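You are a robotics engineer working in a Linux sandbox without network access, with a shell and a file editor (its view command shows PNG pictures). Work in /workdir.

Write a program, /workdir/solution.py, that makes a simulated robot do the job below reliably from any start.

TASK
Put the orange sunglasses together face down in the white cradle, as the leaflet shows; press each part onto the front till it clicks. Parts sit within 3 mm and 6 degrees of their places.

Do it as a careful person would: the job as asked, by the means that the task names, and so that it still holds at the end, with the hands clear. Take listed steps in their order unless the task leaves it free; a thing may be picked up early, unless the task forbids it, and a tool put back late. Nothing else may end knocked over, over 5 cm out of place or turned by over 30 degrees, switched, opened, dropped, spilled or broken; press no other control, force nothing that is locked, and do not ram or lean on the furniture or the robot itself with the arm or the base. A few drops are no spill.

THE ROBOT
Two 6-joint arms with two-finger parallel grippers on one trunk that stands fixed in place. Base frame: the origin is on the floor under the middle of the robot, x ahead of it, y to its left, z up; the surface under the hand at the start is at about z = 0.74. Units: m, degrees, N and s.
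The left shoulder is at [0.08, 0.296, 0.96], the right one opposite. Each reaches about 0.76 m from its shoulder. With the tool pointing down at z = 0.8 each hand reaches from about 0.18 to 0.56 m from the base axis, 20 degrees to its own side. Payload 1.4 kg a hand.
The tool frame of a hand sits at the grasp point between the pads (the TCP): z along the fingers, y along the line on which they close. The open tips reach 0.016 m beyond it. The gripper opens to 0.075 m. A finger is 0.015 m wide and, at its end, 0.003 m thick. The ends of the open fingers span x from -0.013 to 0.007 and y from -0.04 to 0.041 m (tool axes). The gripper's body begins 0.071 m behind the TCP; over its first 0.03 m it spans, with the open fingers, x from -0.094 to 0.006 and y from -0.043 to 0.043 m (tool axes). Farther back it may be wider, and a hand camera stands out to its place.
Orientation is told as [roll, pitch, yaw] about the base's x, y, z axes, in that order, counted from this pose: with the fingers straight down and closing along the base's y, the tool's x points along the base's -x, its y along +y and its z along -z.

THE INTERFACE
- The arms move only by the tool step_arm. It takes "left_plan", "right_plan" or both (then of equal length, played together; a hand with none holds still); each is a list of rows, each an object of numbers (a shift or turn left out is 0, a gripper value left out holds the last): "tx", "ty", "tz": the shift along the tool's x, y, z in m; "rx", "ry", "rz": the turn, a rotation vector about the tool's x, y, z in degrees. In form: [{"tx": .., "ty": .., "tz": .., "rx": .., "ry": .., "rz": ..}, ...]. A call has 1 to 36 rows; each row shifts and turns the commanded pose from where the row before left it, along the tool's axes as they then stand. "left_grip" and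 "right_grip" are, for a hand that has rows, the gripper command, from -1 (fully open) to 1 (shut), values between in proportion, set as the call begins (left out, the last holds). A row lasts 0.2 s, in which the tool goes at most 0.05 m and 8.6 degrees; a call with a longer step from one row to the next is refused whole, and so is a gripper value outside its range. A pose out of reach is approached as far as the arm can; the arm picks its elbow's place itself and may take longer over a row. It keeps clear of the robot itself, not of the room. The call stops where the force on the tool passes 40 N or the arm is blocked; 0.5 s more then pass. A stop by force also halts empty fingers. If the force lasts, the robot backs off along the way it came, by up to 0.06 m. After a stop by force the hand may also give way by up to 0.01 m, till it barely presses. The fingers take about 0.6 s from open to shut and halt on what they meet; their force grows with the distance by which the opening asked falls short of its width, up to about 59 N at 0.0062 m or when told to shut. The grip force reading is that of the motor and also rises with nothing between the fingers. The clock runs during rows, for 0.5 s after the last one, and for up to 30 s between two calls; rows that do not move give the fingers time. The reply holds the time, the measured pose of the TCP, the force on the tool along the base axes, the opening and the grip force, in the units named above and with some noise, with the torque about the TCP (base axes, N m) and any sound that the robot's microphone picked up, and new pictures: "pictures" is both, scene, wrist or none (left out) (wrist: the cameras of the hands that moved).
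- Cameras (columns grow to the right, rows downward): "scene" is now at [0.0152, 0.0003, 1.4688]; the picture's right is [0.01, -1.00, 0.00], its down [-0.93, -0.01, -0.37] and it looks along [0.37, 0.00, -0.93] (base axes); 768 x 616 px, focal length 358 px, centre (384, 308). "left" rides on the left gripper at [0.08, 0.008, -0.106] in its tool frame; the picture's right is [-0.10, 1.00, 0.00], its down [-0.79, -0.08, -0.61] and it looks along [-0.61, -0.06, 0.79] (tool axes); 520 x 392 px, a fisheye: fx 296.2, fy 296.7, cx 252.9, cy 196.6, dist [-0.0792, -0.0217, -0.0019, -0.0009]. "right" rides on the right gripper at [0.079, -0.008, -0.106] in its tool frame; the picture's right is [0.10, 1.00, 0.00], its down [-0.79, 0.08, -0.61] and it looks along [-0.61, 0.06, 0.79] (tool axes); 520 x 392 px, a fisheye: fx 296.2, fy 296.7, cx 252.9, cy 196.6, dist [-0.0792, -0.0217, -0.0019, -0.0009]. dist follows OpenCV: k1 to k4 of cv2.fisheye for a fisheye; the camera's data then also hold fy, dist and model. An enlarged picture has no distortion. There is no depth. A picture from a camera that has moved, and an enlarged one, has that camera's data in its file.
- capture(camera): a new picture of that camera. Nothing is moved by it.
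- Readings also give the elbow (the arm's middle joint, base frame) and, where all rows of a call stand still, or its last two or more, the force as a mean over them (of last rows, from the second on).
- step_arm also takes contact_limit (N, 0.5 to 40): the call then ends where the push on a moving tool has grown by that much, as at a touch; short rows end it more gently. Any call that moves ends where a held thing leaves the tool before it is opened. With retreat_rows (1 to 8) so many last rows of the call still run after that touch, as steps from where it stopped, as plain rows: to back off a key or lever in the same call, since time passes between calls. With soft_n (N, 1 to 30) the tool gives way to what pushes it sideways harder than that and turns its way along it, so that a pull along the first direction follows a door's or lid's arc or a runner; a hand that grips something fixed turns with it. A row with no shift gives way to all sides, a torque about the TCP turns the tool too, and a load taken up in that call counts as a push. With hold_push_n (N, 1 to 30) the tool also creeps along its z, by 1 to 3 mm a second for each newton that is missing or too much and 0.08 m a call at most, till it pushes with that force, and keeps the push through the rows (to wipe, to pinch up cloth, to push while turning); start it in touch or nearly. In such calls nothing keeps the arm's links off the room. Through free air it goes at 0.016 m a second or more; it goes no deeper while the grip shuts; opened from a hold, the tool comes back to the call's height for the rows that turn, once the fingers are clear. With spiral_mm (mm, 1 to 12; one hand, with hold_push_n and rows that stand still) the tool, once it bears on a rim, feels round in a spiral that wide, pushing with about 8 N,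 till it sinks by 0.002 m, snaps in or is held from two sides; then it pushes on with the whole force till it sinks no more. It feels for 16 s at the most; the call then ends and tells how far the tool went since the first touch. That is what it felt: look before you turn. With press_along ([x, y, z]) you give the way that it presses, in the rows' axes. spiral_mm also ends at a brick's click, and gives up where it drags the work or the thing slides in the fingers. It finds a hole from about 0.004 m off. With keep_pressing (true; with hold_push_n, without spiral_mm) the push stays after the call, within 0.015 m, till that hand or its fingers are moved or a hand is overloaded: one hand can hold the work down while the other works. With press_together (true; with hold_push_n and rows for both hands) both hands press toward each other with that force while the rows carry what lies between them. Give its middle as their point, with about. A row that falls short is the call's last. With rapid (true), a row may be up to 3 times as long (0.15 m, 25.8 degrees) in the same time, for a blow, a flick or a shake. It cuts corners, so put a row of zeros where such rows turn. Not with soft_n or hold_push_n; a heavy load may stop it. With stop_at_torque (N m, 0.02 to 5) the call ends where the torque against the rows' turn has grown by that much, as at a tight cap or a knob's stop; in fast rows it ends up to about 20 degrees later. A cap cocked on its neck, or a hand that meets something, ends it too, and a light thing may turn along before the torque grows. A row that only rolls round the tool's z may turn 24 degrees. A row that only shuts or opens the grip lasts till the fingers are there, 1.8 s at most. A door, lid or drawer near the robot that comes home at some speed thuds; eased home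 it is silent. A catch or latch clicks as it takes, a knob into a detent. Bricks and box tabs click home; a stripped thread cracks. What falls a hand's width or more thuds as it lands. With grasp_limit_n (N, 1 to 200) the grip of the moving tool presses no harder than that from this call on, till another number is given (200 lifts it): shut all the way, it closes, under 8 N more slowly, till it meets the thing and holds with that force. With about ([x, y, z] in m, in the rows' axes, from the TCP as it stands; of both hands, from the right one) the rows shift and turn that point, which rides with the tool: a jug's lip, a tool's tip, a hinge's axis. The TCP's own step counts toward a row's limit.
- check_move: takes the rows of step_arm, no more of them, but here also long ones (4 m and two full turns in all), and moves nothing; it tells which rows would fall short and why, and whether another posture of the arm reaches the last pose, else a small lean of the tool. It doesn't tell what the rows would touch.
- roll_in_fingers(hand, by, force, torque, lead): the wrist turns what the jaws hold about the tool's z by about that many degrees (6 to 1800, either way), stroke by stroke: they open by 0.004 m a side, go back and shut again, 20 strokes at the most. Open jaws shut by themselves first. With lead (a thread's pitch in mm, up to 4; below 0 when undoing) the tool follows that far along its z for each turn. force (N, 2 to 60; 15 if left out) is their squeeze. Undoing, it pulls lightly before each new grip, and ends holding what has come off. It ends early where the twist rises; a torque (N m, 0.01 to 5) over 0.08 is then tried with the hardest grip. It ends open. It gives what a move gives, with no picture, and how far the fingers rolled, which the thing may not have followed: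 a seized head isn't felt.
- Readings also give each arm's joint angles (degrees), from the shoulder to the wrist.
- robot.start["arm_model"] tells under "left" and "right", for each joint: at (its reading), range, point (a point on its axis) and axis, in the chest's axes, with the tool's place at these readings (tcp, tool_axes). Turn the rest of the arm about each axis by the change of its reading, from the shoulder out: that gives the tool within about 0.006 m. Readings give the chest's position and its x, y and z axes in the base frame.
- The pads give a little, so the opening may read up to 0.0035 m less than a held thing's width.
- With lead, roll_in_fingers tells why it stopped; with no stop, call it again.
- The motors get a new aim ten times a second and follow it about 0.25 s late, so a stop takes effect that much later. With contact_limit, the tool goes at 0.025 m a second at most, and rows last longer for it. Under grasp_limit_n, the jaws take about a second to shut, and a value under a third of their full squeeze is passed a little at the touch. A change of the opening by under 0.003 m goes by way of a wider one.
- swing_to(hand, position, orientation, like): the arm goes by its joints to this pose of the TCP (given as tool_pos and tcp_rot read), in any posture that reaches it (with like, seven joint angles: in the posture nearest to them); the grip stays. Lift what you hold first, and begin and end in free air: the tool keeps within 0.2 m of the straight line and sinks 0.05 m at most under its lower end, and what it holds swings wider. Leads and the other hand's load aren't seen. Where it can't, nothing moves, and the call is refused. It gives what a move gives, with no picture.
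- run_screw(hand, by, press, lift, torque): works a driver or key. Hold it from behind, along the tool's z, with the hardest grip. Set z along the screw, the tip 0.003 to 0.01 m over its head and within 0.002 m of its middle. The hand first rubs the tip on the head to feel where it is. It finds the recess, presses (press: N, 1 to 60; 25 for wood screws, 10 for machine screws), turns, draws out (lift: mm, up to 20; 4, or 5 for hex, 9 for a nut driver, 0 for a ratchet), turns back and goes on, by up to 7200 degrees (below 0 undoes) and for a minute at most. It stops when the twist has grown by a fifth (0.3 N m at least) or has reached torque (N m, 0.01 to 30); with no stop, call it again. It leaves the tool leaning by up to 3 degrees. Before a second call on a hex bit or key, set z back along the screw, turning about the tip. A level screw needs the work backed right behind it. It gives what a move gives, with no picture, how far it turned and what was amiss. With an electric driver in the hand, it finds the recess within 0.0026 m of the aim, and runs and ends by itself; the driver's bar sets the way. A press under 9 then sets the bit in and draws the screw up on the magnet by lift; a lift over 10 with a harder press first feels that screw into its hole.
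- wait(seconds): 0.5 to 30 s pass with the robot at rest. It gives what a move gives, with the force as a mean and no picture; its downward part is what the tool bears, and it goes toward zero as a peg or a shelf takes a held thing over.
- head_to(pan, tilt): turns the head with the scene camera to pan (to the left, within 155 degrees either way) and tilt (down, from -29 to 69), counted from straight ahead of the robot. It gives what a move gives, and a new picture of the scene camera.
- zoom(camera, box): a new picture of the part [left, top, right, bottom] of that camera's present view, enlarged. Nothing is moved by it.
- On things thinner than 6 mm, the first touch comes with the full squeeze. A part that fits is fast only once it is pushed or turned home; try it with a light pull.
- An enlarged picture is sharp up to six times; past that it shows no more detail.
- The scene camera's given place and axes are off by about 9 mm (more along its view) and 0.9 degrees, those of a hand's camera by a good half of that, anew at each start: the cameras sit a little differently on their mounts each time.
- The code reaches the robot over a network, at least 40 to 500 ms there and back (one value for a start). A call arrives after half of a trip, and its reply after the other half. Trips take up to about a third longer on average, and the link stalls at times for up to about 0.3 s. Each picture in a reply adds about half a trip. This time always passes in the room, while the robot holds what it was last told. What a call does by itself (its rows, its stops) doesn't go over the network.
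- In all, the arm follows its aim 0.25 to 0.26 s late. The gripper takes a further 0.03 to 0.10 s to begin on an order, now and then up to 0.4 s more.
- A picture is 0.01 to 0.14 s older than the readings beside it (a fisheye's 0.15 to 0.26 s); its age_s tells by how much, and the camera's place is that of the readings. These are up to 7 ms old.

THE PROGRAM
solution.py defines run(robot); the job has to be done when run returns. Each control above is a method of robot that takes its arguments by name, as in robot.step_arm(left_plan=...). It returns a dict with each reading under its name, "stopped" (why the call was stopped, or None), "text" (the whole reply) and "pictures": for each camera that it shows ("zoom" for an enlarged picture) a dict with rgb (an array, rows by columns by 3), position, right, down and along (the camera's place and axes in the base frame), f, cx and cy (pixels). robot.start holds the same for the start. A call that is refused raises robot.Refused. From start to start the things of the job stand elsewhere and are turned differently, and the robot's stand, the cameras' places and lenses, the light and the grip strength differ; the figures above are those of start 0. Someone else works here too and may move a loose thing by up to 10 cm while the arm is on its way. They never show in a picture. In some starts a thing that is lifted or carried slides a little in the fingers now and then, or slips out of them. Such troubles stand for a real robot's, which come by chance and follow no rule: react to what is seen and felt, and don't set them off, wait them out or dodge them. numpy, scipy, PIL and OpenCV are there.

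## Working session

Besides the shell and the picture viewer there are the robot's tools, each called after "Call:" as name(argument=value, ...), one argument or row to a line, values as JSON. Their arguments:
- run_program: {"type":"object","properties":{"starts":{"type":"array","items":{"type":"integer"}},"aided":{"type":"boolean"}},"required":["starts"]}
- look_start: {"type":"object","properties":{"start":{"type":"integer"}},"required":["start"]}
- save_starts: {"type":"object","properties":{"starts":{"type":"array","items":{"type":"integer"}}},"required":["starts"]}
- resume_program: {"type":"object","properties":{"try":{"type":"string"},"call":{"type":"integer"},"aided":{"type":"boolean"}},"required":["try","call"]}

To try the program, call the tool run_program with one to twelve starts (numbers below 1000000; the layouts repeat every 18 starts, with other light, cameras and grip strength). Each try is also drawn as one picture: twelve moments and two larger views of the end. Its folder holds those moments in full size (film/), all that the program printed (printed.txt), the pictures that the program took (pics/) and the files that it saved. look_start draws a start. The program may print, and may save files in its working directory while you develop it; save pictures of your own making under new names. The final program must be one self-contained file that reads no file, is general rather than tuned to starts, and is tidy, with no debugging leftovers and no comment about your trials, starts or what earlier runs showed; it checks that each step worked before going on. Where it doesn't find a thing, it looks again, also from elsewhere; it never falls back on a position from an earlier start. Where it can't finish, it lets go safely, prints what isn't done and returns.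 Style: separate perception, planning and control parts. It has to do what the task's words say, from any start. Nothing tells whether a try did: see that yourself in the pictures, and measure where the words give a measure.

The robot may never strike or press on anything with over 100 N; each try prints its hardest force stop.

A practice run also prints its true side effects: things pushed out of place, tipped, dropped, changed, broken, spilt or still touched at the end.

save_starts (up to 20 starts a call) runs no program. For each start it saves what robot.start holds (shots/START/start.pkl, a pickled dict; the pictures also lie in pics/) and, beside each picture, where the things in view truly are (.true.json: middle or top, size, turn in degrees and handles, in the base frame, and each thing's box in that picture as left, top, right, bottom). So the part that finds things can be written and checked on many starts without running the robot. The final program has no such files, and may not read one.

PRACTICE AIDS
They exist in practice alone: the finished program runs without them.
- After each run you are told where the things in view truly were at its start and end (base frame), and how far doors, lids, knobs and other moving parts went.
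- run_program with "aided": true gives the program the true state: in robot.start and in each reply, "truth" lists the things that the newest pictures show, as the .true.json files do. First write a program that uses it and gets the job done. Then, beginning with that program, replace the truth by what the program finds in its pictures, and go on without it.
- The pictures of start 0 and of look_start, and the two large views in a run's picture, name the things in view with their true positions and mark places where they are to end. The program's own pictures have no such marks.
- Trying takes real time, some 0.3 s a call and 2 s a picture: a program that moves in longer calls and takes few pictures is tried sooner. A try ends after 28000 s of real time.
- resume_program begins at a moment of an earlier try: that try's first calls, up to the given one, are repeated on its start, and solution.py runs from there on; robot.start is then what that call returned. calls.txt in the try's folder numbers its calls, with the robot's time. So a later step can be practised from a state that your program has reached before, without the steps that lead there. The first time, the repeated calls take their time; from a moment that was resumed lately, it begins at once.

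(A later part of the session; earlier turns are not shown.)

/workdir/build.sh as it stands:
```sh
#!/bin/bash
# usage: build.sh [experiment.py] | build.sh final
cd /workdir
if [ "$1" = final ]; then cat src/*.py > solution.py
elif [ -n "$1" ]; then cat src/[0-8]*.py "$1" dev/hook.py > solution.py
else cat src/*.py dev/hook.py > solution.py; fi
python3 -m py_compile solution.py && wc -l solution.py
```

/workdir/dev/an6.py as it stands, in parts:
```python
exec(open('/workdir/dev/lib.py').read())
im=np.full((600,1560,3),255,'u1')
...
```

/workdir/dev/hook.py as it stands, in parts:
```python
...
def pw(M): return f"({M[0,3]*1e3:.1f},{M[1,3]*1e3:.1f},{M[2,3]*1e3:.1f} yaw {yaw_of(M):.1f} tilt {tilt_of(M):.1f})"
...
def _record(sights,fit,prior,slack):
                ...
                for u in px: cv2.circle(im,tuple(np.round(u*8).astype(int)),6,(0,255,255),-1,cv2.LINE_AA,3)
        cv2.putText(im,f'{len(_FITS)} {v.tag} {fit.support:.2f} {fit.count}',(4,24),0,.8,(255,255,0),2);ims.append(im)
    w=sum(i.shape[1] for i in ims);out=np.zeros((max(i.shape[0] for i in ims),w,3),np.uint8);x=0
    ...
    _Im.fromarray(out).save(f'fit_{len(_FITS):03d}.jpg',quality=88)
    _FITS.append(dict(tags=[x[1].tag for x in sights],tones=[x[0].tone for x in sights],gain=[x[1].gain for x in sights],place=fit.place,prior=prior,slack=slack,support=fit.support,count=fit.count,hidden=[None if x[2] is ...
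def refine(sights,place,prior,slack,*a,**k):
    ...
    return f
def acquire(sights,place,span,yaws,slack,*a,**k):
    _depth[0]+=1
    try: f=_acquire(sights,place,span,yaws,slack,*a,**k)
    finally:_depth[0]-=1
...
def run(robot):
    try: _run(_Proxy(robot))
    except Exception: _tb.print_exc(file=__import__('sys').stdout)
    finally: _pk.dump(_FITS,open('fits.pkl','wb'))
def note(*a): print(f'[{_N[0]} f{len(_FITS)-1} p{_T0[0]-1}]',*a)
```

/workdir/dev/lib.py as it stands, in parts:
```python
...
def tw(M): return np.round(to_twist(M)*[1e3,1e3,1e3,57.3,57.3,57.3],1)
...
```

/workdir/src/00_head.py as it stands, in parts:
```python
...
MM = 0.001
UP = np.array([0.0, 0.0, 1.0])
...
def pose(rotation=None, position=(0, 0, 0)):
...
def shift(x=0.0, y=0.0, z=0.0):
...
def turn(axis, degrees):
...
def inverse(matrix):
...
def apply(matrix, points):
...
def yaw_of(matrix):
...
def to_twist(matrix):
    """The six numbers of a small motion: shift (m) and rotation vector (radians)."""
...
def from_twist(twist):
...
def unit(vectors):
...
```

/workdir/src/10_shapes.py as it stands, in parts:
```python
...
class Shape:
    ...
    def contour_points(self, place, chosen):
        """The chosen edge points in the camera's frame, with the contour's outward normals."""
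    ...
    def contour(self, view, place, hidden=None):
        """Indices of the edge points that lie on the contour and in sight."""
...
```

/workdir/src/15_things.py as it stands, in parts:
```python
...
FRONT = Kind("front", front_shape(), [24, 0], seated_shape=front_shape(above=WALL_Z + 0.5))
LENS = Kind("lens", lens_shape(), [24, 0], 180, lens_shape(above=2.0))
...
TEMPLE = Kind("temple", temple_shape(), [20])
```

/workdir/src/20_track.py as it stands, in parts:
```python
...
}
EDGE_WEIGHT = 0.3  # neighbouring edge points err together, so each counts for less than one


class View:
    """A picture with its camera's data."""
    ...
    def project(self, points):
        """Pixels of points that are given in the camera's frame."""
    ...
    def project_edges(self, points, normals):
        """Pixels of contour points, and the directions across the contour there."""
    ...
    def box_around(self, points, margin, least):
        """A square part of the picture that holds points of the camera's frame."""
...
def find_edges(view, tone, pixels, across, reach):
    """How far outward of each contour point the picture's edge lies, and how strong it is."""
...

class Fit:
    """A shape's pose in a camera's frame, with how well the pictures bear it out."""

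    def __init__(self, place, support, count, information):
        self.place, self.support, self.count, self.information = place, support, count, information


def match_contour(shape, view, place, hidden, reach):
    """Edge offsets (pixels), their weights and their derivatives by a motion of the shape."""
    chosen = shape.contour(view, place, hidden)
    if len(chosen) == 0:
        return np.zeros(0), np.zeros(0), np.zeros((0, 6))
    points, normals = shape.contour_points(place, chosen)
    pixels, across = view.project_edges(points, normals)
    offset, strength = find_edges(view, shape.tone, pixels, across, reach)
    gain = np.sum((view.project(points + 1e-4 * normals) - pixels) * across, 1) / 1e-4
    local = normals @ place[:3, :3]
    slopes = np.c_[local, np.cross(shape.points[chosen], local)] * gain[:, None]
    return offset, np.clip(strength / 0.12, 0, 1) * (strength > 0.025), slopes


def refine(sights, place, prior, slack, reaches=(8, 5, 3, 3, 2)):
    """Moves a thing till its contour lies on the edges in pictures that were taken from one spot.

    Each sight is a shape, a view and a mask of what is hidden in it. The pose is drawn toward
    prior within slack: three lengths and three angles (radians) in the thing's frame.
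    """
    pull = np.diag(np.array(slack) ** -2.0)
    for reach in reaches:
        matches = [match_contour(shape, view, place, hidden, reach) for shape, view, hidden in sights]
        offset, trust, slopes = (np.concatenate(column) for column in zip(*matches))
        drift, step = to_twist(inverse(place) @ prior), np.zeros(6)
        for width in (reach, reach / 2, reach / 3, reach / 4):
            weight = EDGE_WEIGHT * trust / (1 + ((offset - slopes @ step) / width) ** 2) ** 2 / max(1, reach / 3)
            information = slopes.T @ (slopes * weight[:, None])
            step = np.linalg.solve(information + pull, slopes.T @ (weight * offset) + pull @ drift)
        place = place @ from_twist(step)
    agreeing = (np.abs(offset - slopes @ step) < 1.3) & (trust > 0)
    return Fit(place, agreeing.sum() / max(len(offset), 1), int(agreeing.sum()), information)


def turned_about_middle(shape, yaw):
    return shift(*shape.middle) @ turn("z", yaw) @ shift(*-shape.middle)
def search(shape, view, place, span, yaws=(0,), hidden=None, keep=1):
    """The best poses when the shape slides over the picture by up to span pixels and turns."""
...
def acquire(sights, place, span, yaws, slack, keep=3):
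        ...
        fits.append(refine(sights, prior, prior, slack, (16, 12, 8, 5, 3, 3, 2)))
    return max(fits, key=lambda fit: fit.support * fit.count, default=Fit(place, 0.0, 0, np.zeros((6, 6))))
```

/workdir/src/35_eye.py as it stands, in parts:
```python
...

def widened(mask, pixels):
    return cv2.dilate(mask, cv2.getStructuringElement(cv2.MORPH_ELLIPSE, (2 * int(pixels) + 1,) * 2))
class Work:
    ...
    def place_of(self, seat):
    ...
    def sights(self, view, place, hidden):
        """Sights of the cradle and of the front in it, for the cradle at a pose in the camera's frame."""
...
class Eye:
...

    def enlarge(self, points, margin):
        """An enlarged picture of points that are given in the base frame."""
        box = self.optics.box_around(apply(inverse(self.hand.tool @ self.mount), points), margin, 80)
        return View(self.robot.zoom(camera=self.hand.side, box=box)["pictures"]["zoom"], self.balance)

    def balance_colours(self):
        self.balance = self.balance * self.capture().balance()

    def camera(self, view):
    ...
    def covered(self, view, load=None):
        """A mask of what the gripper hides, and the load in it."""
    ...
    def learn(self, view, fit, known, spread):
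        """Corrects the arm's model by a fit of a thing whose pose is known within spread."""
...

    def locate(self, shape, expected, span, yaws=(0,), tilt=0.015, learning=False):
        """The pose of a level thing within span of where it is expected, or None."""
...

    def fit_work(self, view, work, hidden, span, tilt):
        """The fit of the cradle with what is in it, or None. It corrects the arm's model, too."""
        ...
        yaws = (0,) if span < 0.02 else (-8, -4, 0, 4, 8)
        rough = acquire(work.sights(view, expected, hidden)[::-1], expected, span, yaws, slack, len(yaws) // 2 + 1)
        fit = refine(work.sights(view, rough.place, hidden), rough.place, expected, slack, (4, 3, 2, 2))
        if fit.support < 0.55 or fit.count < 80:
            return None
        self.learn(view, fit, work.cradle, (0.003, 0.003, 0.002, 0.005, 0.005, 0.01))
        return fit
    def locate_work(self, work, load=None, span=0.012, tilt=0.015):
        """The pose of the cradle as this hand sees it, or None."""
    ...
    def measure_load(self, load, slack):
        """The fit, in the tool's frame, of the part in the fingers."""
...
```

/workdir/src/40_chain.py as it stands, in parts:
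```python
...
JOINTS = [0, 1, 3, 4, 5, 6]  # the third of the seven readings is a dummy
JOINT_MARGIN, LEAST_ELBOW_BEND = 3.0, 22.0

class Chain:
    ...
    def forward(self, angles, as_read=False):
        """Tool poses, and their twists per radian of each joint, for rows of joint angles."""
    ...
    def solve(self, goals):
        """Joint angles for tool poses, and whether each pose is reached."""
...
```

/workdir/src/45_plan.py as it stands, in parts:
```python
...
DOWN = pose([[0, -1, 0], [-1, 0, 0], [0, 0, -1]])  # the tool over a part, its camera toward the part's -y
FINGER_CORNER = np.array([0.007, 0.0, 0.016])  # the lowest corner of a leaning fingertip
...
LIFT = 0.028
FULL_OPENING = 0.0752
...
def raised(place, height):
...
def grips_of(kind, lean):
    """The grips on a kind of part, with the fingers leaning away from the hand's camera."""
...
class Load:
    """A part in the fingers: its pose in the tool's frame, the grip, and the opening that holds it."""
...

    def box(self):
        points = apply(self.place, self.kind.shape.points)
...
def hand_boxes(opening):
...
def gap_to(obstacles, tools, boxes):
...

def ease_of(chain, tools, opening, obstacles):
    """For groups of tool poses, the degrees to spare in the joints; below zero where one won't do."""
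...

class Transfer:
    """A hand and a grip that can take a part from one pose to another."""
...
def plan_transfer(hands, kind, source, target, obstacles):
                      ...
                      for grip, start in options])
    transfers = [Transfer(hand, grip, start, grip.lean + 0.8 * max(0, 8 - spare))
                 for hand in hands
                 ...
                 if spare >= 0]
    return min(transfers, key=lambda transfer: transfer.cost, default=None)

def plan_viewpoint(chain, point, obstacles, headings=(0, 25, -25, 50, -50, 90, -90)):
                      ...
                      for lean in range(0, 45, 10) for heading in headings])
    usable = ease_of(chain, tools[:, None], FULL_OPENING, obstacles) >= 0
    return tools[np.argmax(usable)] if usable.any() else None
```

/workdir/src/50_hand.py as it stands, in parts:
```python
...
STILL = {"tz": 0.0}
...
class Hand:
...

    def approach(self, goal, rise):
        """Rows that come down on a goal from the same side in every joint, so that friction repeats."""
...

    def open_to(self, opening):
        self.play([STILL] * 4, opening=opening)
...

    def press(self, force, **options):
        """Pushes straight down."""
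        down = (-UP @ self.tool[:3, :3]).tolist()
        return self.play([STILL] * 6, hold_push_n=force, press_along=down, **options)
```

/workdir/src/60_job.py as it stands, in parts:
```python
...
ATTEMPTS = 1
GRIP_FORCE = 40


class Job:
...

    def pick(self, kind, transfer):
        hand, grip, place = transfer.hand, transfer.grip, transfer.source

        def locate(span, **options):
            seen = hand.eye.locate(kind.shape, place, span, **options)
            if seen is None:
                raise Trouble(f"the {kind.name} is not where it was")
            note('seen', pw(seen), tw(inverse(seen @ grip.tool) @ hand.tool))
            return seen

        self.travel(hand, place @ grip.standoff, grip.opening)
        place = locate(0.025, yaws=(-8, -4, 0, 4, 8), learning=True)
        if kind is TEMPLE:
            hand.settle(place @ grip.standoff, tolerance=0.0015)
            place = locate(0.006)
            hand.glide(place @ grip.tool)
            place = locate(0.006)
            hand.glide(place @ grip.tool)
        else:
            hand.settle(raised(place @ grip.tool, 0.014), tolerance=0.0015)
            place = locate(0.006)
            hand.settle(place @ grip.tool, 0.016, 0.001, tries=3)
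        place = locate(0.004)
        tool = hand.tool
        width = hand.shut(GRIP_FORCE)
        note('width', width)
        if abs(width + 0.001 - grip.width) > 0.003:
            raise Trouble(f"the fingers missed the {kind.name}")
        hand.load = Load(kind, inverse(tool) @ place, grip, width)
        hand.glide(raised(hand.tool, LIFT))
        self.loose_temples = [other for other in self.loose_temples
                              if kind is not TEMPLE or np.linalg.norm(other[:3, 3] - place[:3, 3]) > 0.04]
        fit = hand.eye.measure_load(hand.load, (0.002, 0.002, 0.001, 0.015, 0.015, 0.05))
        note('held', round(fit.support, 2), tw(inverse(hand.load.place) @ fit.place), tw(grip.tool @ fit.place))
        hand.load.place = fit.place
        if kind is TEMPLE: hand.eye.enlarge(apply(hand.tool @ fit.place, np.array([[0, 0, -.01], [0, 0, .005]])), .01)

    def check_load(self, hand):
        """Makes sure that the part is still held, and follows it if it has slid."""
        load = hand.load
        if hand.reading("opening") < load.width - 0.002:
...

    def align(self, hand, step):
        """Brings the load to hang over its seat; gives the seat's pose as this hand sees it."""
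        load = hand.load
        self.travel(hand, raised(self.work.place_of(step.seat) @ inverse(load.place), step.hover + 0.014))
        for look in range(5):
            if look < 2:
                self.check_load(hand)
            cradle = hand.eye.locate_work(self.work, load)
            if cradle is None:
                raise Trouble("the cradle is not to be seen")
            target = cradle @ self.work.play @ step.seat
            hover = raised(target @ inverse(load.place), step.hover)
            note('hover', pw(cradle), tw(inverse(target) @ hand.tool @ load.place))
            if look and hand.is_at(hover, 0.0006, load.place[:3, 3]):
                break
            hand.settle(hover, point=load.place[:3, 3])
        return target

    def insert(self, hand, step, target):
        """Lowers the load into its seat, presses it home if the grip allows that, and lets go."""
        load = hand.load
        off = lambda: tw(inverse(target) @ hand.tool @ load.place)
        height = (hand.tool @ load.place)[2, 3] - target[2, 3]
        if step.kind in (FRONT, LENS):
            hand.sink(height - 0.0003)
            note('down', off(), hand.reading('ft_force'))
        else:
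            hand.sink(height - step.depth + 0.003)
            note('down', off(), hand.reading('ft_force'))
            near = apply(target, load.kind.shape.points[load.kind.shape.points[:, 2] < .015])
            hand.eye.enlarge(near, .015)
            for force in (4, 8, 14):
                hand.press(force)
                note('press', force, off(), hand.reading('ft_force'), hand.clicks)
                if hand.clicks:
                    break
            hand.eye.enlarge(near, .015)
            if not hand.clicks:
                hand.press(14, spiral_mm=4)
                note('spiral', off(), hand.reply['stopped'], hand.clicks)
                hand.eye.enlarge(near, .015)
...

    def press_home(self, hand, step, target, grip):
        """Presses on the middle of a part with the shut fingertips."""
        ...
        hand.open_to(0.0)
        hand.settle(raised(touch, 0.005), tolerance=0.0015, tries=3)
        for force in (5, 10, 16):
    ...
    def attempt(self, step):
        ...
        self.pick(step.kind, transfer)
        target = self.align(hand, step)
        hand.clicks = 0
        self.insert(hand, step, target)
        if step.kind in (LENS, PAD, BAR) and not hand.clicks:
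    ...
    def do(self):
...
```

```bash
cd /workdir; cat > dev/exp3.py <<'E'

def run(robot):
    h=Hand(robot,'right');c=h.chain
    for x,y,lean in((.46,.05,15),(.46,.05,35),(.38,-.05,10)):
        q0=c.solve(shift(x,y,.83)@turn('z',-90)@DOWN@turn('y',-lean))[0][0]
        h.follow([h.angles,q0]);T=h.read_tool;print('posture',np.round(q0))
        r=unit(np.r_[T[:2,3]-c.points[0,:2],0]);B=np.array([r,np.cross(UP,r),UP]);cmd=np.zeros(3)
        def go(ds,still=0,**k):
            rows=[dict(zip(('tx','ty','tz'),map(float,(np.array(d)*MM@B)@T[:3,:3]))) for d in ds]
            cmd[:]+=np.sum(ds,0);h.play(rows+[STILL]*still,**k);return B@(h.read_tool[:3,3]-T[:3,3])*1e3-cmd
        def show(n,E): E=np.array(E);print(n,'r',*np.round(E[:,0],1),'| z',*np.round(E[:,2],1),'| t sd',E[:,1].std().round(2))
        show('tiny z',[go([(0,0,-.3)]) for i in range(10)])
        show('tiny r',[go([(-.3,0,0)]) for i in range(10)])
        show('tiny t',[go([(0,.3,0)]) for i in range(10)])
        show('fast',[go([(0,0,10),(0,0,0)]+[(0,0,-3.33)]*3,2) for i in range(6)])
        show('slow',[go([(0,0,10),(0,0,0)]+[(0,0,-1)]*10,2) for i in range(6)])
        show('ease',[go([(0,0,20),(0,0,0)]+[(0,0,-d) for d in(4,4,3,2.5,2,1.5,1,.8,.5,.4,.2,.1)],2) for i in range(6)])
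E
./build.sh dev/exp3.py
```

```text
1468 solution.py
```

Call:
run_program(
  starts=[0],
  aided=true,
)

```text
start 0: the program ran to its end; ended at 248 s after 147 calls; force stops 0; side effects: none; picture: runs/016_start0/film.png
truly, at the start (base frame, m): frame front middle [0.533, 0.283, 0.771], turned -83.0 degrees; sun lens middle [0.328, 0.321, 0.766], turned -62.0 degrees; sun lens middle [0.371, 0.242, 0.766], turned -62.0 degrees; nose pad middle [0.365, -0.057, 0.746], turned 61.0 degrees; brow bar middle [0.561, 0.12, 0.746], turned 107.0 degrees; temple arm middle [0.478, -0.18, 0.82], turned -94.0 degrees; temple arm middle [0.474, -0.24, 0.82], turned -94.0 degrees; lens holder middle [0.349, 0.281, 0.752], turned -62.0 degrees; frame rest middle [0.53, 0.283, 0.752], turned -83.0 degrees; temple holder middle [0.485, -0.21, 0.75], turned -94.0 degrees
truly, at the end (base frame, m): frame front middle [0.533, 0.283, 0.771], turned -83.0 degrees; sun lens middle [0.328, 0.321, 0.766], turned -62.0 degrees; sun lens middle [0.371, 0.242, 0.766], turned -62.0 degrees; nose pad middle [0.365, -0.057, 0.746], turned 61.0 degrees; brow bar middle [0.561, 0.12, 0.746], turned 107.0 degrees; temple arm middle [0.478, -0.18, 0.82], turned -94.0 degrees; temple arm middle [0.474, -0.24, 0.82], turned -94.0 degrees; temple holder middle [0.485, -0.21, 0.75], turned -94.0 degrees; lens holder middle [0.349, 0.281, 0.752], turned -62.0 degrees; frame rest middle [0.53, 0.283, 0.752], turned -83.0 degrees; leaflet middle [0.752, -0.045, 0.873], turned -89.0 degrees
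posture [ 41.  68.  32.  68. 100.  40.]
tiny z r 0.0 -0.1 -0.1 0.3 -0.3 -1.0 -0.9 -0.9 -1.0 -0.7 | z 0.2 0.5 0.7 1.1 0.8 0.1 0.4 0.6 0.8 0.1 | t sd 0.14
tiny r r -0.2 -1.2 -0.9 -0.6 -1.8 -1.9 -1.6 -1.3 -1.0 -2.5 | z -0.0 -1.4 -1.8 -1.8 -4.2 -5.0 -4.9 -4.9 -4.8 -4.2 | t sd 0.24
tiny t r -2.3 -2.3 -2.2 -2.2 -2.2 -2.3 -1.9 -3.1 -2.5 -2.6 | z -4.2 -4.1 -4.0 -4.0 -3.9 -3.9 -3.8 -5.0 -4.8 -4.8 | t sd 0.32
fast r -1.7 -0.8 -0.9 -0.8 -2.0 -0.6 | z -2.3 -1.3 -1.3 -0.7 -2.4 -0.3 | t sd 0.23
slow r -1.8 -2.2 -2.9 -2.5 -3.3 -3.3 | z -2.4 -4.2 -5.2 -4.0 -5.5 -5.5 | t sd 0.42
ease r -3.3 -2.9 -3.2 -2.4 -1.8 -2.4 | z -5.9 -5.3 -5.7 -4.8 -3.6 -4.6 | t sd 0.15
posture [ 46.  48.  74.  32. 114.  40.]
tiny z r 0.1 0.1 0.1 0.1 0.2 0.6 0.6 0.5 0.5 0.5 | z 0.5 0.3 0.7 1.0 1.3 1.6 1.9 2.2 2.5 2.8 | t sd 0.17
tiny r r 0.8 -0.5 -0.0 0.3 0.5 0.5 0.1 -0.1 0.2 0.5 | z 2.8 0.8 0.8 0.9 0.9 0.4 0.2 -0.2 -0.1 -0.0 | t sd 0.16
tiny t r 0.5 0.5 0.4 0.2 0.2 -0.7 -0.5 -0.4 -0.6 -0.5 | z -0.0 0.1 0.3 -0.0 -0.0 -1.0 -0.9 -0.8 -0.4 -0.3 | t sd 0.3
fast r 0.7 0.9 1.0 0.9 0.7 0.6 | z 3.8 5.3 5.6 5.4 5.1 4.7 | t sd 0.22
slow r 0.4 0.4 -0.6 -0.7 -1.2 -1.0 | z 4.5 4.8 4.5 5.7 5.2 6.0 | t sd 0.59
ease r -1.1 -0.8 -1.6 -1.8 -1.7 -1.3 | z 6.0 4.8 4.4 5.3 3.4 4.4 | t sd 0.18
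posture [37. 36. 91. 45. 96. 36.]
tiny z r 0.0 -0.6 -0.6 -0.6 -0.7 -0.7 -2.5 -2.6 -2.6 -3.1 | z 0.3 0.1 0.4 0.6 0.9 1.2 0.4 0.7 0.9 0.8 | t sd 0.17
tiny r r -2.8 -2.6 -2.3 -2.9 -3.2 -2.9 -2.7 -2.5 -3.4 -2.9 | z 0.8 0.8 0.8 -0.0 -0.5 -0.5 -0.5 -0.5 -1.5 -1.5 | t sd 0.06
tiny t r -2.9 -2.9 -3.2 -3.3 -3.3 -3.5 -3.5 -3.6 -3.5 -3.5 | z -1.5 -1.4 -1.3 -1.3 -1.3 -0.9 -0.9 -1.0 -0.9 -0.9 | t sd 0.28
fast r -2.0 -2.0 -1.9 -2.2 -2.5 -2.3 | z 2.7 2.4 2.3 2.7 2.1 2.1 | t sd 0.11
slow r -2.6 -3.1 -2.9 -3.3 -3.4 -3.7 | z 1.5 1.4 1.3 1.1 0.8 1.1 | t sd 0.31
ease r -2.9 -3.0 -3.3 -3.2 -3.3 -3.2 | z 0.2 1.1 1.1 1.2 0.9 0.9 | t sd 0.22
```

```bash
cd /workdir; cat > dev/ed.py <<'E'
def sub(f,a,b,n=1):
    f=f if '/' in f else [g for g in __import__('glob').glob('/workdir/src/*.py') if f in g][0]
    s=open(f).read();assert s.count(a)>=1,(f,a[:80]);open(f,'w').write(s.replace(a,b) if n==0 else s.replace(a,b,n))
def block(f,start,end,new):
    """replaces from the text start up to (not including) the text end"""
    f=f if '/' in f else [g for g in __import__('glob').glob('/workdir/src/*.py') if f in g][0]
    s=open(f).read();i=s.index(start);j=len(s) if end is None else s.index(end,i+1);open(f,'w').write(s[:i]+new+s[j:])
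E
python3 - <<'E'
exec(open('dev/ed.py').read())
block('track','class Fit:','def turned_about_middle','''class Fit:
    """A shape's pose in a camera's frame, with how well the pictures bear it out."""

    def __init__(self, place, support=0.0, count=0, information=np.zeros((6, 6))):
        self.place, self.support, self.count, self.information = place, support, count, information


def match_contour(shape, view, place, hidden, reach, swell):
    """Edge offsets (pixels), their weights, and their derivatives by the shape's motion and swelling."""
    chosen = shape.contour(view, place, hidden)
    if len(chosen) == 0:
        return np.zeros(0), np.zeros(0), np.zeros((0, 7))
    points, normals = shape.contour_points(place, chosen)
    points = points + swell * normals
    pixels, across = view.project_edges(points, normals)
    offset, strength = find_edges(view, shape.tone, pixels, across, reach)
    gain = np.sum((view.project(points + 1e-4 * normals) - pixels) * across, 1) / 1e-4
    local = normals @ place[:3, :3]
    slopes = np.c_[local, np.cross(shape.points[chosen], local), np.ones(len(chosen))] * gain[:, None]
    return offset, np.clip(strength / 0.12, 0, 1) * (strength > 0.025), slopes


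def refine(sights, place, prior, slack, reaches=(8, 5, 3, 3, 2)):
    """Moves a thing till its contour lies on the edges in pictures that were taken from one spot.

    Each sight is a shape, a view and a mask of what is hidden in it. The pose is drawn toward
    prior within slack: three lengths and three angles (radians) in the thing's frame. Blur and
    glare make things look a little fatter or leaner, so each sight may also swell.
    """
    pull = np.diag(np.r_[slack, [SWELL] * len(sights)] ** -2.0)
    swells = np.zeros(len(sights))
    for reach in reaches:
        matches = [match_contour(shape, view, place, hidden, reach, swell)
                   for (shape, view, hidden), swell in zip(sights, swells)]
        offset, trust, slopes = (np.concatenate(column) for column in zip(*matches))
        owners = np.repeat(np.eye(len(sights)), [len(match[0]) for match in matches], 0)
        slopes = np.c_[slopes[:, :6], slopes[:, 6:] * owners]
        drift, step = np.r_[to_twist(inverse(place) @ prior), -swells], np.zeros(len(pull))
        for width in (reach, reach / 2, reach / 3, reach / 4):
            weight = EDGE_WEIGHT * trust / (1 + ((offset - slopes @ step) / width) ** 2) ** 2 / max(1, reach / 3)
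            information = slopes.T @ (slopes * weight[:, None])
            step = np.linalg.solve(information + pull, slopes.T @ (weight * offset) + pull @ drift)
        place = place @ from_twist(step[:6])
        swells = np.clip(swells + step[6:], -3 * SWELL, 3 * SWELL)
    agreeing = (np.abs(offset - slopes @ step) < 1.3) & (trust > 0)
    fit = Fit(place, agreeing.sum() / max(len(offset), 1), int(agreeing.sum()), information[:6, :6])
    note(None, fit, swells)
    return fit


''')
sub('track','default=Fit(place, 0.0, 0, np.zeros((6, 6))))','default=Fit(place))')
sub('track','''so each counts for less than one
''','''so each counts for less than one
SWELL = 0.00015
''')
block('eye','    def enlarge(','    def balance_colours','''    def enlarge(self, points, margin):
        """An enlarged picture of points that are given in the base frame."""
        points = apply(inverse(self.hand.tool @ self.mount), points)
        least = LEAST_FIELD * self.optics.focal / np.linalg.norm(points.mean(0))
        box = self.optics.box_around(points, margin, max(least, 80))
        return View(self.robot.zoom(camera=self.hand.side, box=box)["pictures"]["zoom"], self.balance)

''')
sub('eye','''def widened(''','''LEAST_FIELD = 0.075  # a closer look would show the shapes' flaws rather than more detail


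def widened(''')
block('eye','    def locate(self','    def fit_work','''    def locate(self, kind, expected, span, yaws=(0,)):
        """The pose of a part that stands level at its expected height, within span, or None."""
        view = self.enlarge(apply(expected, kind.shape.points), span + 0.008)
        camera = self.camera(view)
        slack = (0.02, 0.02, 0.002, 0.01, 0.01, 0.02 if kind is TEMPLE else 0.3)
        fit = acquire([(kind.shape, view, self.covered(view))], inverse(camera) @ expected, span, yaws, slack, level=True)
        return camera @ fit.place if fit.support > 0.55 and fit.count > 40 else None

''')
sub('eye','''        rough = acquire(work.sights(view, expected, hidden)[::-1], expected, span, yaws, slack, len(yaws) // 2 + 1)
''','''        rough = acquire(work.sights(view, expected, hidden)[::-1], expected, span, yaws, slack, len(yaws) // 2 + 1)
''')
sub('eye','''        self.learn(view, fit, work.cradle''','''        self.before = tw(inverse(expected) @ fit.place)
        self.learn(view, fit, work.cradle''')
block('track','\n\ndef acquire(',None,'''
def acquire(sights, place, span, yaws, slack, keep=3, level=False):
    """The best fit within span (metres) of a pose, at any of these turns about its z.

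    A level thing is sought in the pose's own plane, another at the pose's distance.
    """
    shape, view, hidden = sights[0]
    middle = apply(place, shape.middle)
    fits = []
    for candidate in search(shape, view, place, span * view.focal / np.linalg.norm(middle), yaws, hidden, keep):
        moved = apply(candidate, shape.middle)
        if level:
            moved *= (middle @ place[:3, 2]) / (moved @ place[:3, 2])
        turned = place @ turn("z", yaw_of(inverse(place) @ candidate) * (len(yaws) > 1))
        prior = shift(*moved) @ pose(turned[:3, :3]) @ shift(*-shape.middle)
        fits.append(refine(sights, prior, prior, slack, (16, 12, 8, 5, 3, 3, 2)))
    return max(fits, key=lambda fit: fit.support * fit.count, default=Fit(place))
''')
block('hand','    def approach(','    def open_to','''    def swoop(self, aim, rise):
        """Comes down on a pose briskly and from the same side in every joint, so that friction repeats."""
        top = self.as_read(raised(aim, rise))
        angles = self.chain.solve(raised(aim, rise))[0]
        here, aside = self.chain.forward(np.vstack([angles, angles + SWING]), as_read=True)[0]
        aside = top @ inverse(here) @ aside
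        over = raised(self.read_tool, max(0.0, top[2, 3] - self.read_tool[2, 3]))
        return self.play(rows_between(self.read_tool, over, 0.012) + rows_between(over, aside, 0.02) + [STILL]
                         + rows_between(aside, top, 0.02) + [STILL]
                         + rows_between(top, self.as_read(aim), 0.004) + [STILL] * 2)

    def aim_for(self, goal, gain):
        """A pose that makes up for that part of the present miss of a goal."""
        return self.tool @ from_twist(gain * to_twist(inverse(self.tool) @ goal))

    def miss(self, goal, point=(0, 0, 0)):
        """How far a point of the tool lies beside where it would be at a goal."""
        return np.linalg.norm((apply(self.tool, point) - apply(goal, point))[:2])

    def settle(self, goal, rise=0.014, tolerance=0.001):
        """Comes down on a goal till the readings agree with it."""
        for gain in (1.0, 1.0, 0.7, 0.6):
            self.swoop(self.aim_for(goal, gain), rise)
            if self.miss(goal) < tolerance and abs(self.tool[2, 3] - goal[2, 3]) < 1.5 * tolerance:
                break

''')
sub('hand','''    def press(self, force, **options):
        """Pushes straight down."""
        down = (-UP @ self.tool[:3, :3]).tolist()
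        return self.play([STILL] * 6,''','''    def press(self, force, rows=8, **options):
        """Pushes straight down."""
        down = (-UP @ self.tool[:3, :3]).tolist()
        return self.play([STILL] * rows,''')
block('plan','def ease_of(','class Transfer','''def strain_of(chain, tools, opening, obstacles):
    """How awkward each pose of the tool is for the arm, in degrees; infinite where it won't do.

    A nearly straight elbow counts as awkward, as the arm then stops less exactly.
    """
    flat = tools.reshape(-1, 4, 4)
    angles, reached = chain.solve(flat)
    spare = np.minimum(angles - chain.limits[0], chain.limits[1] - angles).min(1)
    strain = np.maximum(0, 8 - spare) + 0.7 * np.maximum(0, EASY_ELBOW_BEND - angles[:, 2])
    reached[reached] = gap_to(obstacles, flat[reached], hand_boxes(opening)) > 0.012
    return np.where(reached, strain, np.inf).reshape(tools.shape[:-2])


''')
sub('chain','JOINT_MARGIN, LEAST_ELBOW_BEND = 3.0, 22.0','JOINT_MARGIN, LEAST_ELBOW_BEND, EASY_ELBOW_BEND = 3.0, 22.0, 58.0')
block('plan','    transfers = [Transfer(','    return min(transfers','''    transfers = []
    for hand in hands:
        strains = strain_of(hand.chain, tools, options[0][0].opening, obstacles)
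        costs = 0.4 * strains[:, :3].max(1) + strains[:, 3:].max(1)
        transfers += [Transfer(hand, grip, start, grip.lean + cost)
                      for (grip, start), cost in zip(options, costs) if np.isfinite(cost)]
''')
block('plan','    usable = ease_of',None,'''    usable = np.isfinite(strain_of(chain, tools, FULL_OPENING + 0.03, obstacles))
    return tools[np.argmax(usable)] if usable.any() else None
''')
sub('plan','''    def box(self):''','''    def squared(self):
        """The pose with the part's flat sides laid against the pads."""
        if self.kind in (FRONT, LENS):
            return self.place
        ideal, pinch = inverse(self.grip.tool), self.grip.tool @ shift(*FINGER_CORNER)
        off = to_twist(shift(*-FINGER_CORNER) @ self.place @ pinch) * [1, 0, 1, 0, 1, 0]
        return shift(*FINGER_CORNER) @ from_twist(off) @ shift(*-FINGER_CORNER) @ ideal

    def box(self):''')
block('job','    def pick(','    def check_load','''    def pick(self, kind, transfer):
        hand, grip, place = transfer.hand, transfer.grip, transfer.source

        def locate(span, yaws=(0,)):
            expected = shift(*place[:2, 3], transfer.source[2, 3]) @ turn("z", yaw_of(place))
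            seen = hand.eye.locate(kind, expected, span, yaws)
            if seen is None:
                raise Trouble(f"the {kind.name} is not where it was")
            note('seen', pw(seen), tw(inverse(seen @ grip.tool) @ hand.tool))
            return seen

        self.travel(hand, place @ grip.standoff, grip.opening)
        if kind is TEMPLE:
            place = locate(0.025)
            hand.settle(place @ grip.standoff, tolerance=0.0015)
            place = locate(0.006)
            hand.glide(place @ grip.tool)
            place = locate(0.006)
            hand.glide(place @ grip.tool)
        else:
            place = locate(0.025, (-8, -4, 0, 4, 8))
            hand.settle(raised(place @ grip.tool, 0.014), tolerance=0.0015)
            place = locate(0.006)
            hand.swoop(place @ grip.tool, 0.028)
            if hand.miss(place @ grip.tool) > 0.0015 or abs((hand.tool - place @ grip.tool)[2, 3]) > 0.001:
                hand.settle(place @ grip.tool, 0.028)
        place = locate(0.004)
        tool = hand.tool
        width = hand.shut(GRIP_FORCE)
        if abs(width + 0.001 - grip.width) > 0.003:
            raise Trouble(f"the fingers missed the {kind.name}")
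        load = hand.load = Load(kind, inverse(tool) @ place, grip, width)
        load.place = load.squared()
        hand.glide(raised(hand.tool, LIFT))
        self.loose_temples = [other for other in self.loose_temples
                              if kind is not TEMPLE or np.linalg.norm(other[:3, 3] - place[:3, 3]) > 0.04]
        fit = hand.eye.measure_load(load, (0.002, 0.002, 0.001, 0.015, 0.015, 0.003 if kind is TEMPLE else 0.05))
        note('held', width, round(fit.support, 2), tw(inverse(load.place) @ fit.place), tw(grip.tool @ fit.place))
        load.place = fit.place

''')
block('job','    def align(','    def press_home','''    def align(self, hand, step):
        """Rehearses the way down to the seat in free air; gives the tool's aim and the seat's pose."""
        load = hand.load
        self.travel(hand, raised(self.work.place_of(step.seat) @ inverse(load.place), LIFT))
        self.check_load(hand)
        height, hits = step.hover, 0
        for look in range(7):
            cradle = hand.eye.locate_work(self.work, load)
            if cradle is None:
                raise Trouble("the cradle is not to be seen")
            target = cradle @ self.work.play @ step.seat
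            goal = raised(target @ inverse(load.place), height)
            miss = hand.miss(goal, load.place[:3, 3]) if look else 1.0
            note('hover', hand.eye.before, tw(inverse(target) @ hand.tool @ load.place))
            aim = raised(hand.aim_for(goal, 1.0 if miss > 0.001 else 0.6), -height)
            if miss < 0.0006 and height == step.depth + MOUTH:
                break
            if miss < 0.0012:
                height = step.depth + MOUTH
            hand.swoop(raised(aim, height), TOP - height)
        note('elbow', hand.angles[2])
        return aim, target

    def insert(self, hand, step, aim, target):
        """Lowers the load into its seat, presses it home if the grip allows that, and lets go."""
        load = hand.load
        off = lambda: tw(inverse(target) @ hand.tool @ load.place)
        height = 0.0003 if step.kind in (FRONT, LENS) else step.depth - 0.003
        hand.swoop(raised(aim, height), TOP - height)
        note('down', off(), hand.reading('ft_force'))
        if step.kind not in (FRONT, LENS):
            near = apply(target, load.kind.shape.points[load.kind.shape.points[:, 2] < .015])
            hand.eye.enlarge(near, .015)
            for force in (5, 12, 18):
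                hand.press(force)
                note('press', force, off(), hand.reading('ft_force'), hand.clicks)
                if hand.clicks or step.kind is TEMPLE and off()[2] > 5.5:
                    break
            if not hand.clicks:
                hand.eye.enlarge(near, .015)
                hand.press(18, spiral_mm=4)
                note('spiral', off(), hand.reply['text'].split('first touch')[-1][:30], hand.reply['stopped'][28:70], hand.clicks)
            hand.eye.enlarge(near, .015)
        hand.open_to(load.width + (0.02 if step.kind is TEMPLE else 0.007))
        hand.load = None
        hand.glide(target @ load.grip.standoff if step.kind is TEMPLE else raised(hand.tool, LIFT))

''')
sub('job','hand.settle(raised(touch, 0.005), tolerance=0.0015, tries=3)','hand.settle(raised(touch, 0.006), tolerance=0.0015)')
sub('job','''        target = self.align(hand, step)
        hand.clicks = 0
        self.insert(hand, step, target)''','''        aim, target = self.align(hand, step)
        hand.clicks = 0
        self.insert(hand, step, aim, target)''')
sub('job','GRIP_FORCE = 40\n','GRIP_FORCE = 40\nTOP, MOUTH = 0.026, 0.004\n')
sub('dev/hook.py','def note(*a): print','def note(*a):\n    if a[0] is None: a[1].swells=a[2];return\n    print')
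sub('dev/hook.py','support=fit.support,count','swells=getattr(fit,"swells",None),support=fit.support,count')
sub('dev/hook.py',"{fit.support:.2f} {fit.count}'","{fit.support:.2f} {fit.count} {np.round(getattr(fit,\"swells\",np.zeros(1))*1e3,2)}'")
sub('dev/hook.py','''    finally: _pk.dump(_FITS,open('fits.pkl','wb'))''','''    finally: _pk.dump(_FITS,open('fits.pkl','wb'))
    if robot.start.get('truth'):
        for t in robot.head_to(pan=0,tilt=57)['truth']:
            if t['name'] in('frame front','sun lens','nose pad','brow bar','temple arm'): print('END',t['name'],t['centre'],t['yaw'],t['tilt'])''')
sub('dev/hook.py','def note(*a):','import builtins as _b\n_LOG=[]\ndef print(*a,file=None,**k):\n    if not _LOG:_LOG.append(open("log.txt","w"))\n    _b.print(*a,file=file or _LOG[0],flush=True)\ndef note(*a):')
sub('dev/hook.py',"except Exception: _tb.print_exc(file=__import__('sys').stdout)","except Exception: print(_tb.format_exc());_b.print(_tb.format_exc()[-200:])")
open('dev/lib.py','a').write('def note(*a):\n    if a[0] is None: a[1].swells=a[2]\n')
E
./build.sh; python3 - <<'E'
exec(open('/workdir/dev/lib.py').read().replace('[0-8]','[0-5]'))
g=grips_of(TEMPLE,30)[0];L=Load(TEMPLE,inverse(g.tool)@from_twist([.001,.002,.003,.01,.02,.03]),g,0);print(tw(g.tool@L.squared()))
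E
```

```text
1491 solution.py
[0.  2.  3.  0.6 0.  0. ]
```

Call:
run_program(
  starts=[0,2,4,5],
  aided=true,
)

```text
start 0: the program ran to its end; ended at 331 s after 165 calls; force stops 0; side effects: gl nose is still touched; picture: runs/017_start0/film.png
truly, at the start (base frame, m): frame front middle [0.533, 0.283, 0.771], turned -83.0 degrees; sun lens middle [0.328, 0.321, 0.766], turned -62.0 degrees; sun lens middle [0.371, 0.242, 0.766], turned -62.0 degrees; nose pad middle [0.365, -0.057, 0.746], turned 61.0 degrees; brow bar middle [0.561, 0.12, 0.746], turned 107.0 degrees; temple arm middle [0.478, -0.18, 0.82], turned -94.0 degrees; temple arm middle [0.474, -0.24, 0.82], turned -94.0 degrees; lens holder middle [0.349, 0.281, 0.752], turned -62.0 degrees; frame rest middle [0.53, 0.283, 0.752], turned -83.0 degrees; temple holder middle [0.485, -0.21, 0.75], turned -94.0 degrees
truly, at the end (base frame, m): frame front middle [0.46, 0.05, 0.769], turned -90.0 degrees; sun lens middle [0.457, 0.016, 0.767], turned -90.0 degrees; sun lens middle [0.457, 0.085, 0.767], turned -88.0 degrees; nose pad middle [0.462, 0.053, 0.779], turned -89.0 degrees; brow bar middle [0.561, 0.12, 0.746], turned 107.0 degrees; temple arm middle [0.478, -0.18, 0.82], turned -94.0 degrees; frame rest middle [0.53, 0.283, 0.752], turned -83.0 degrees; lens holder middle [0.349, 0.281, 0.752], turned -62.0 degrees; temple holder middle [0.485, -0.21, 0.75], turned -94.0 degrees; leaflet middle [0.752, -0.045, 0.873], turned -89.0 degrees; temple bar middle [0.485, 0.78, 0.748], turned -90.0 degrees
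, hand.reply['stopped'][28:70], hand.clicks)
                                                                            ~~~~~~~~~~~~~~~~~~~~~^^^^^^^
TypeError: 'NoneType' object is not subscriptable

start 2: the program ran to its end; ended at 567 s after 248 calls; force stops 0; side effects: gl temple0 is still touched; picture: runs/017_start2/film.png
truly, at the start (base frame, m): frame front middle [0.532, 0.232, 0.771], turned -104.0 degrees; sun lens middle [0.298, 0.231, 0.766], turned -73.0 degrees; sun lens middle [0.324, 0.145, 0.766], turned -73.0 degrees; nose pad middle [0.314, -0.27, 0.746], turned -41.0 degrees; brow bar middle [0.466, -0.303, 0.746], turned -3.0 degrees; temple arm middle [0.536, -0.155, 0.82], turned -97.0 degrees; temple arm middle [0.529, -0.214, 0.82], turned -97.0 degrees; lens holder middle [0.311, 0.188, 0.752], turned -73.0 degrees; temple holder middle [0.542, -0.185, 0.75], turned -97.0 degrees; frame rest middle [0.529, 0.233, 0.752], turned -104.0 degrees; leaflet middle [0.731, 0.064, 0.873], turned -84.0 degrees
truly, at the end (base frame, m): frame front middle [0.46, 0.001, 0.77], turned -89.0 degrees; sun lens middle [0.458, -0.034, 0.768], turned -88.0 degrees; sun lens middle [0.457, 0.035, 0.767], turned -89.0 degrees; nose pad middle [0.462, 0.001, 0.774], turned -89.0 degrees; brow bar middle [0.483, 0.001, 0.774], turned 91.0 degrees; temple arm middle [0.466, 0.069, 0.845], turned -91.0 degrees; temple arm middle [0.529, -0.214, 0.82], turned -97.0 degrees; frame rest middle [0.529, 0.233, 0.752], turned -104.0 degrees; lens holder middle [0.311, 0.188, 0.752], turned -73.0 degrees; leaflet middle [0.731, 0.064, 0.873], turned -84.0 degrees; temple holder middle [0.542, -0.185, 0.75], turned -97.0 degrees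; head block middle [0.417, 0.75, 0.766], turned -90.0 degrees; temple bar middle [0.485, 0.73, 0.748], turned -90.0 degrees
, hand.reply['stopped'][28:70], hand.clicks)
                                                                            ~~~~~~~~~~~~~~~~~~~~~^^^^^^^
TypeError: 'NoneType' object is not subscriptable

start 4: the program ran to its end; ended at 351 s after 168 calls; force stops 0; side effects: none; picture: runs/017_start4/film.png
truly, at the start (base frame, m): frame front middle [0.485, 0.251, 0.771], turned -56.0 degrees; sun lens middle [0.252, 0.279, 0.766], turned -88.0 degrees; sun lens middle [0.256, 0.189, 0.766], turned -88.0 degrees; nose pad middle [0.348, -0.143, 0.746], turned 25.0 degrees; brow bar middle [0.547, 0.054, 0.746], turned 73.0 degrees; temple arm middle [0.48, -0.109, 0.82], turned -84.0 degrees; temple arm middle [0.487, -0.169, 0.82], turned -84.0 degrees; lens holder middle [0.254, 0.234, 0.752], turned -88.0 degrees; frame rest middle [0.483, 0.249, 0.752], turned -56.0 degrees; leaflet middle [0.71, 0.139, 0.873], turned -81.0 degrees; temple holder middle [0.492, -0.138, 0.75], turned -84.0 degrees
truly, at the end (base frame, m): frame front middle [0.408, 0.101, 0.771], turned -93.0 degrees; sun lens middle [0.403, 0.066, 0.769], turned 88.0 degrees; sun lens middle [0.406, 0.135, 0.768], turned -92.0 degrees; nose pad middle [0.41, 0.1, 0.775], turned -90.0 degrees; brow bar middle [0.547, 0.054, 0.746], turned 73.0 degrees; temple arm middle [0.48, -0.109, 0.82], turned -84.0 degrees; temple arm middle [0.487, -0.169, 0.82], turned -84.0 degrees; lens holder middle [0.254, 0.234, 0.752], turned -88.0 degrees; frame rest middle [0.483, 0.249, 0.752], turned -56.0 degrees
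o
    self.attempt(step)
    ~~~~~~~~~~~~^^^^^^
  File "solution.py", line 1404, in attempt
    raise Trouble(f"the {step.kind.name} is out of reach")
<run_path>.Trouble: the brow bar is out of reach

start 5: the program ran to its end; ended at 517 s after 239 calls; force stops 0; side effects: gl temple0 is still touched; picture: runs/017_start5/film.png
truly, at the start (base frame, m): frame front middle [0.469, 0.292, 0.771], turned -99.0 degrees; sun lens middle [0.366, 0.344, 0.766], turned -104.0 degrees; sun lens middle [0.344, 0.256, 0.766], turned -104.0 degrees; nose pad middle [0.298, -0.045, 0.746], turned 24.0 degrees; brow bar middle [0.446, -0.308, 0.746], turned 77.0 degrees; temple arm middle [0.383, -0.144, 0.82], turned -60.0 degrees; temple arm middle [0.414, -0.195, 0.82], turned -60.0 degrees; lens holder middle [0.355, 0.3, 0.752], turned -104.0 degrees; frame rest middle [0.466, 0.293, 0.752], turned -99.0 degrees; temple holder middle [0.406, -0.165, 0.75], turned -60.0 degrees; head block middle [0.367, 0.8, 0.766], turned -90.0 degrees; temple bar middle [0.435, 0.78, 0.748], turned -90.0 degrees
truly, at the end (base frame, m): frame front middle [0.41, 0.051, 0.77], turned -89.0 degrees; sun lens middle [0.407, 0.016, 0.768], turned 92.0 degrees; sun lens middle [0.407, 0.085, 0.767], turned 90.0 degrees; nose pad middle [0.412, 0.051, 0.774], turned -89.0 degrees; brow bar middle [0.433, 0.051, 0.774], turned -90.0 degrees; temple arm middle [0.419, 0.119, 0.845], turned -91.0 degrees; frame rest middle [0.466, 0.293, 0.752], turned -99.0 degrees; lens holder middle [0.355, 0.3, 0.752], turned -104.0 degrees; leaflet middle [0.693, 0.061, 0.873], turned -101.0 degrees; temple holder middle [0.406, -0.165, 0.75], turned -60.0 degrees
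, hand.reply['stopped'][28:70], hand.clicks)
                                                                            ~~~~~~~~~~~~~~~~~~~~~^^^^^^^
TypeError: 'NoneType' object is not subscriptable
```

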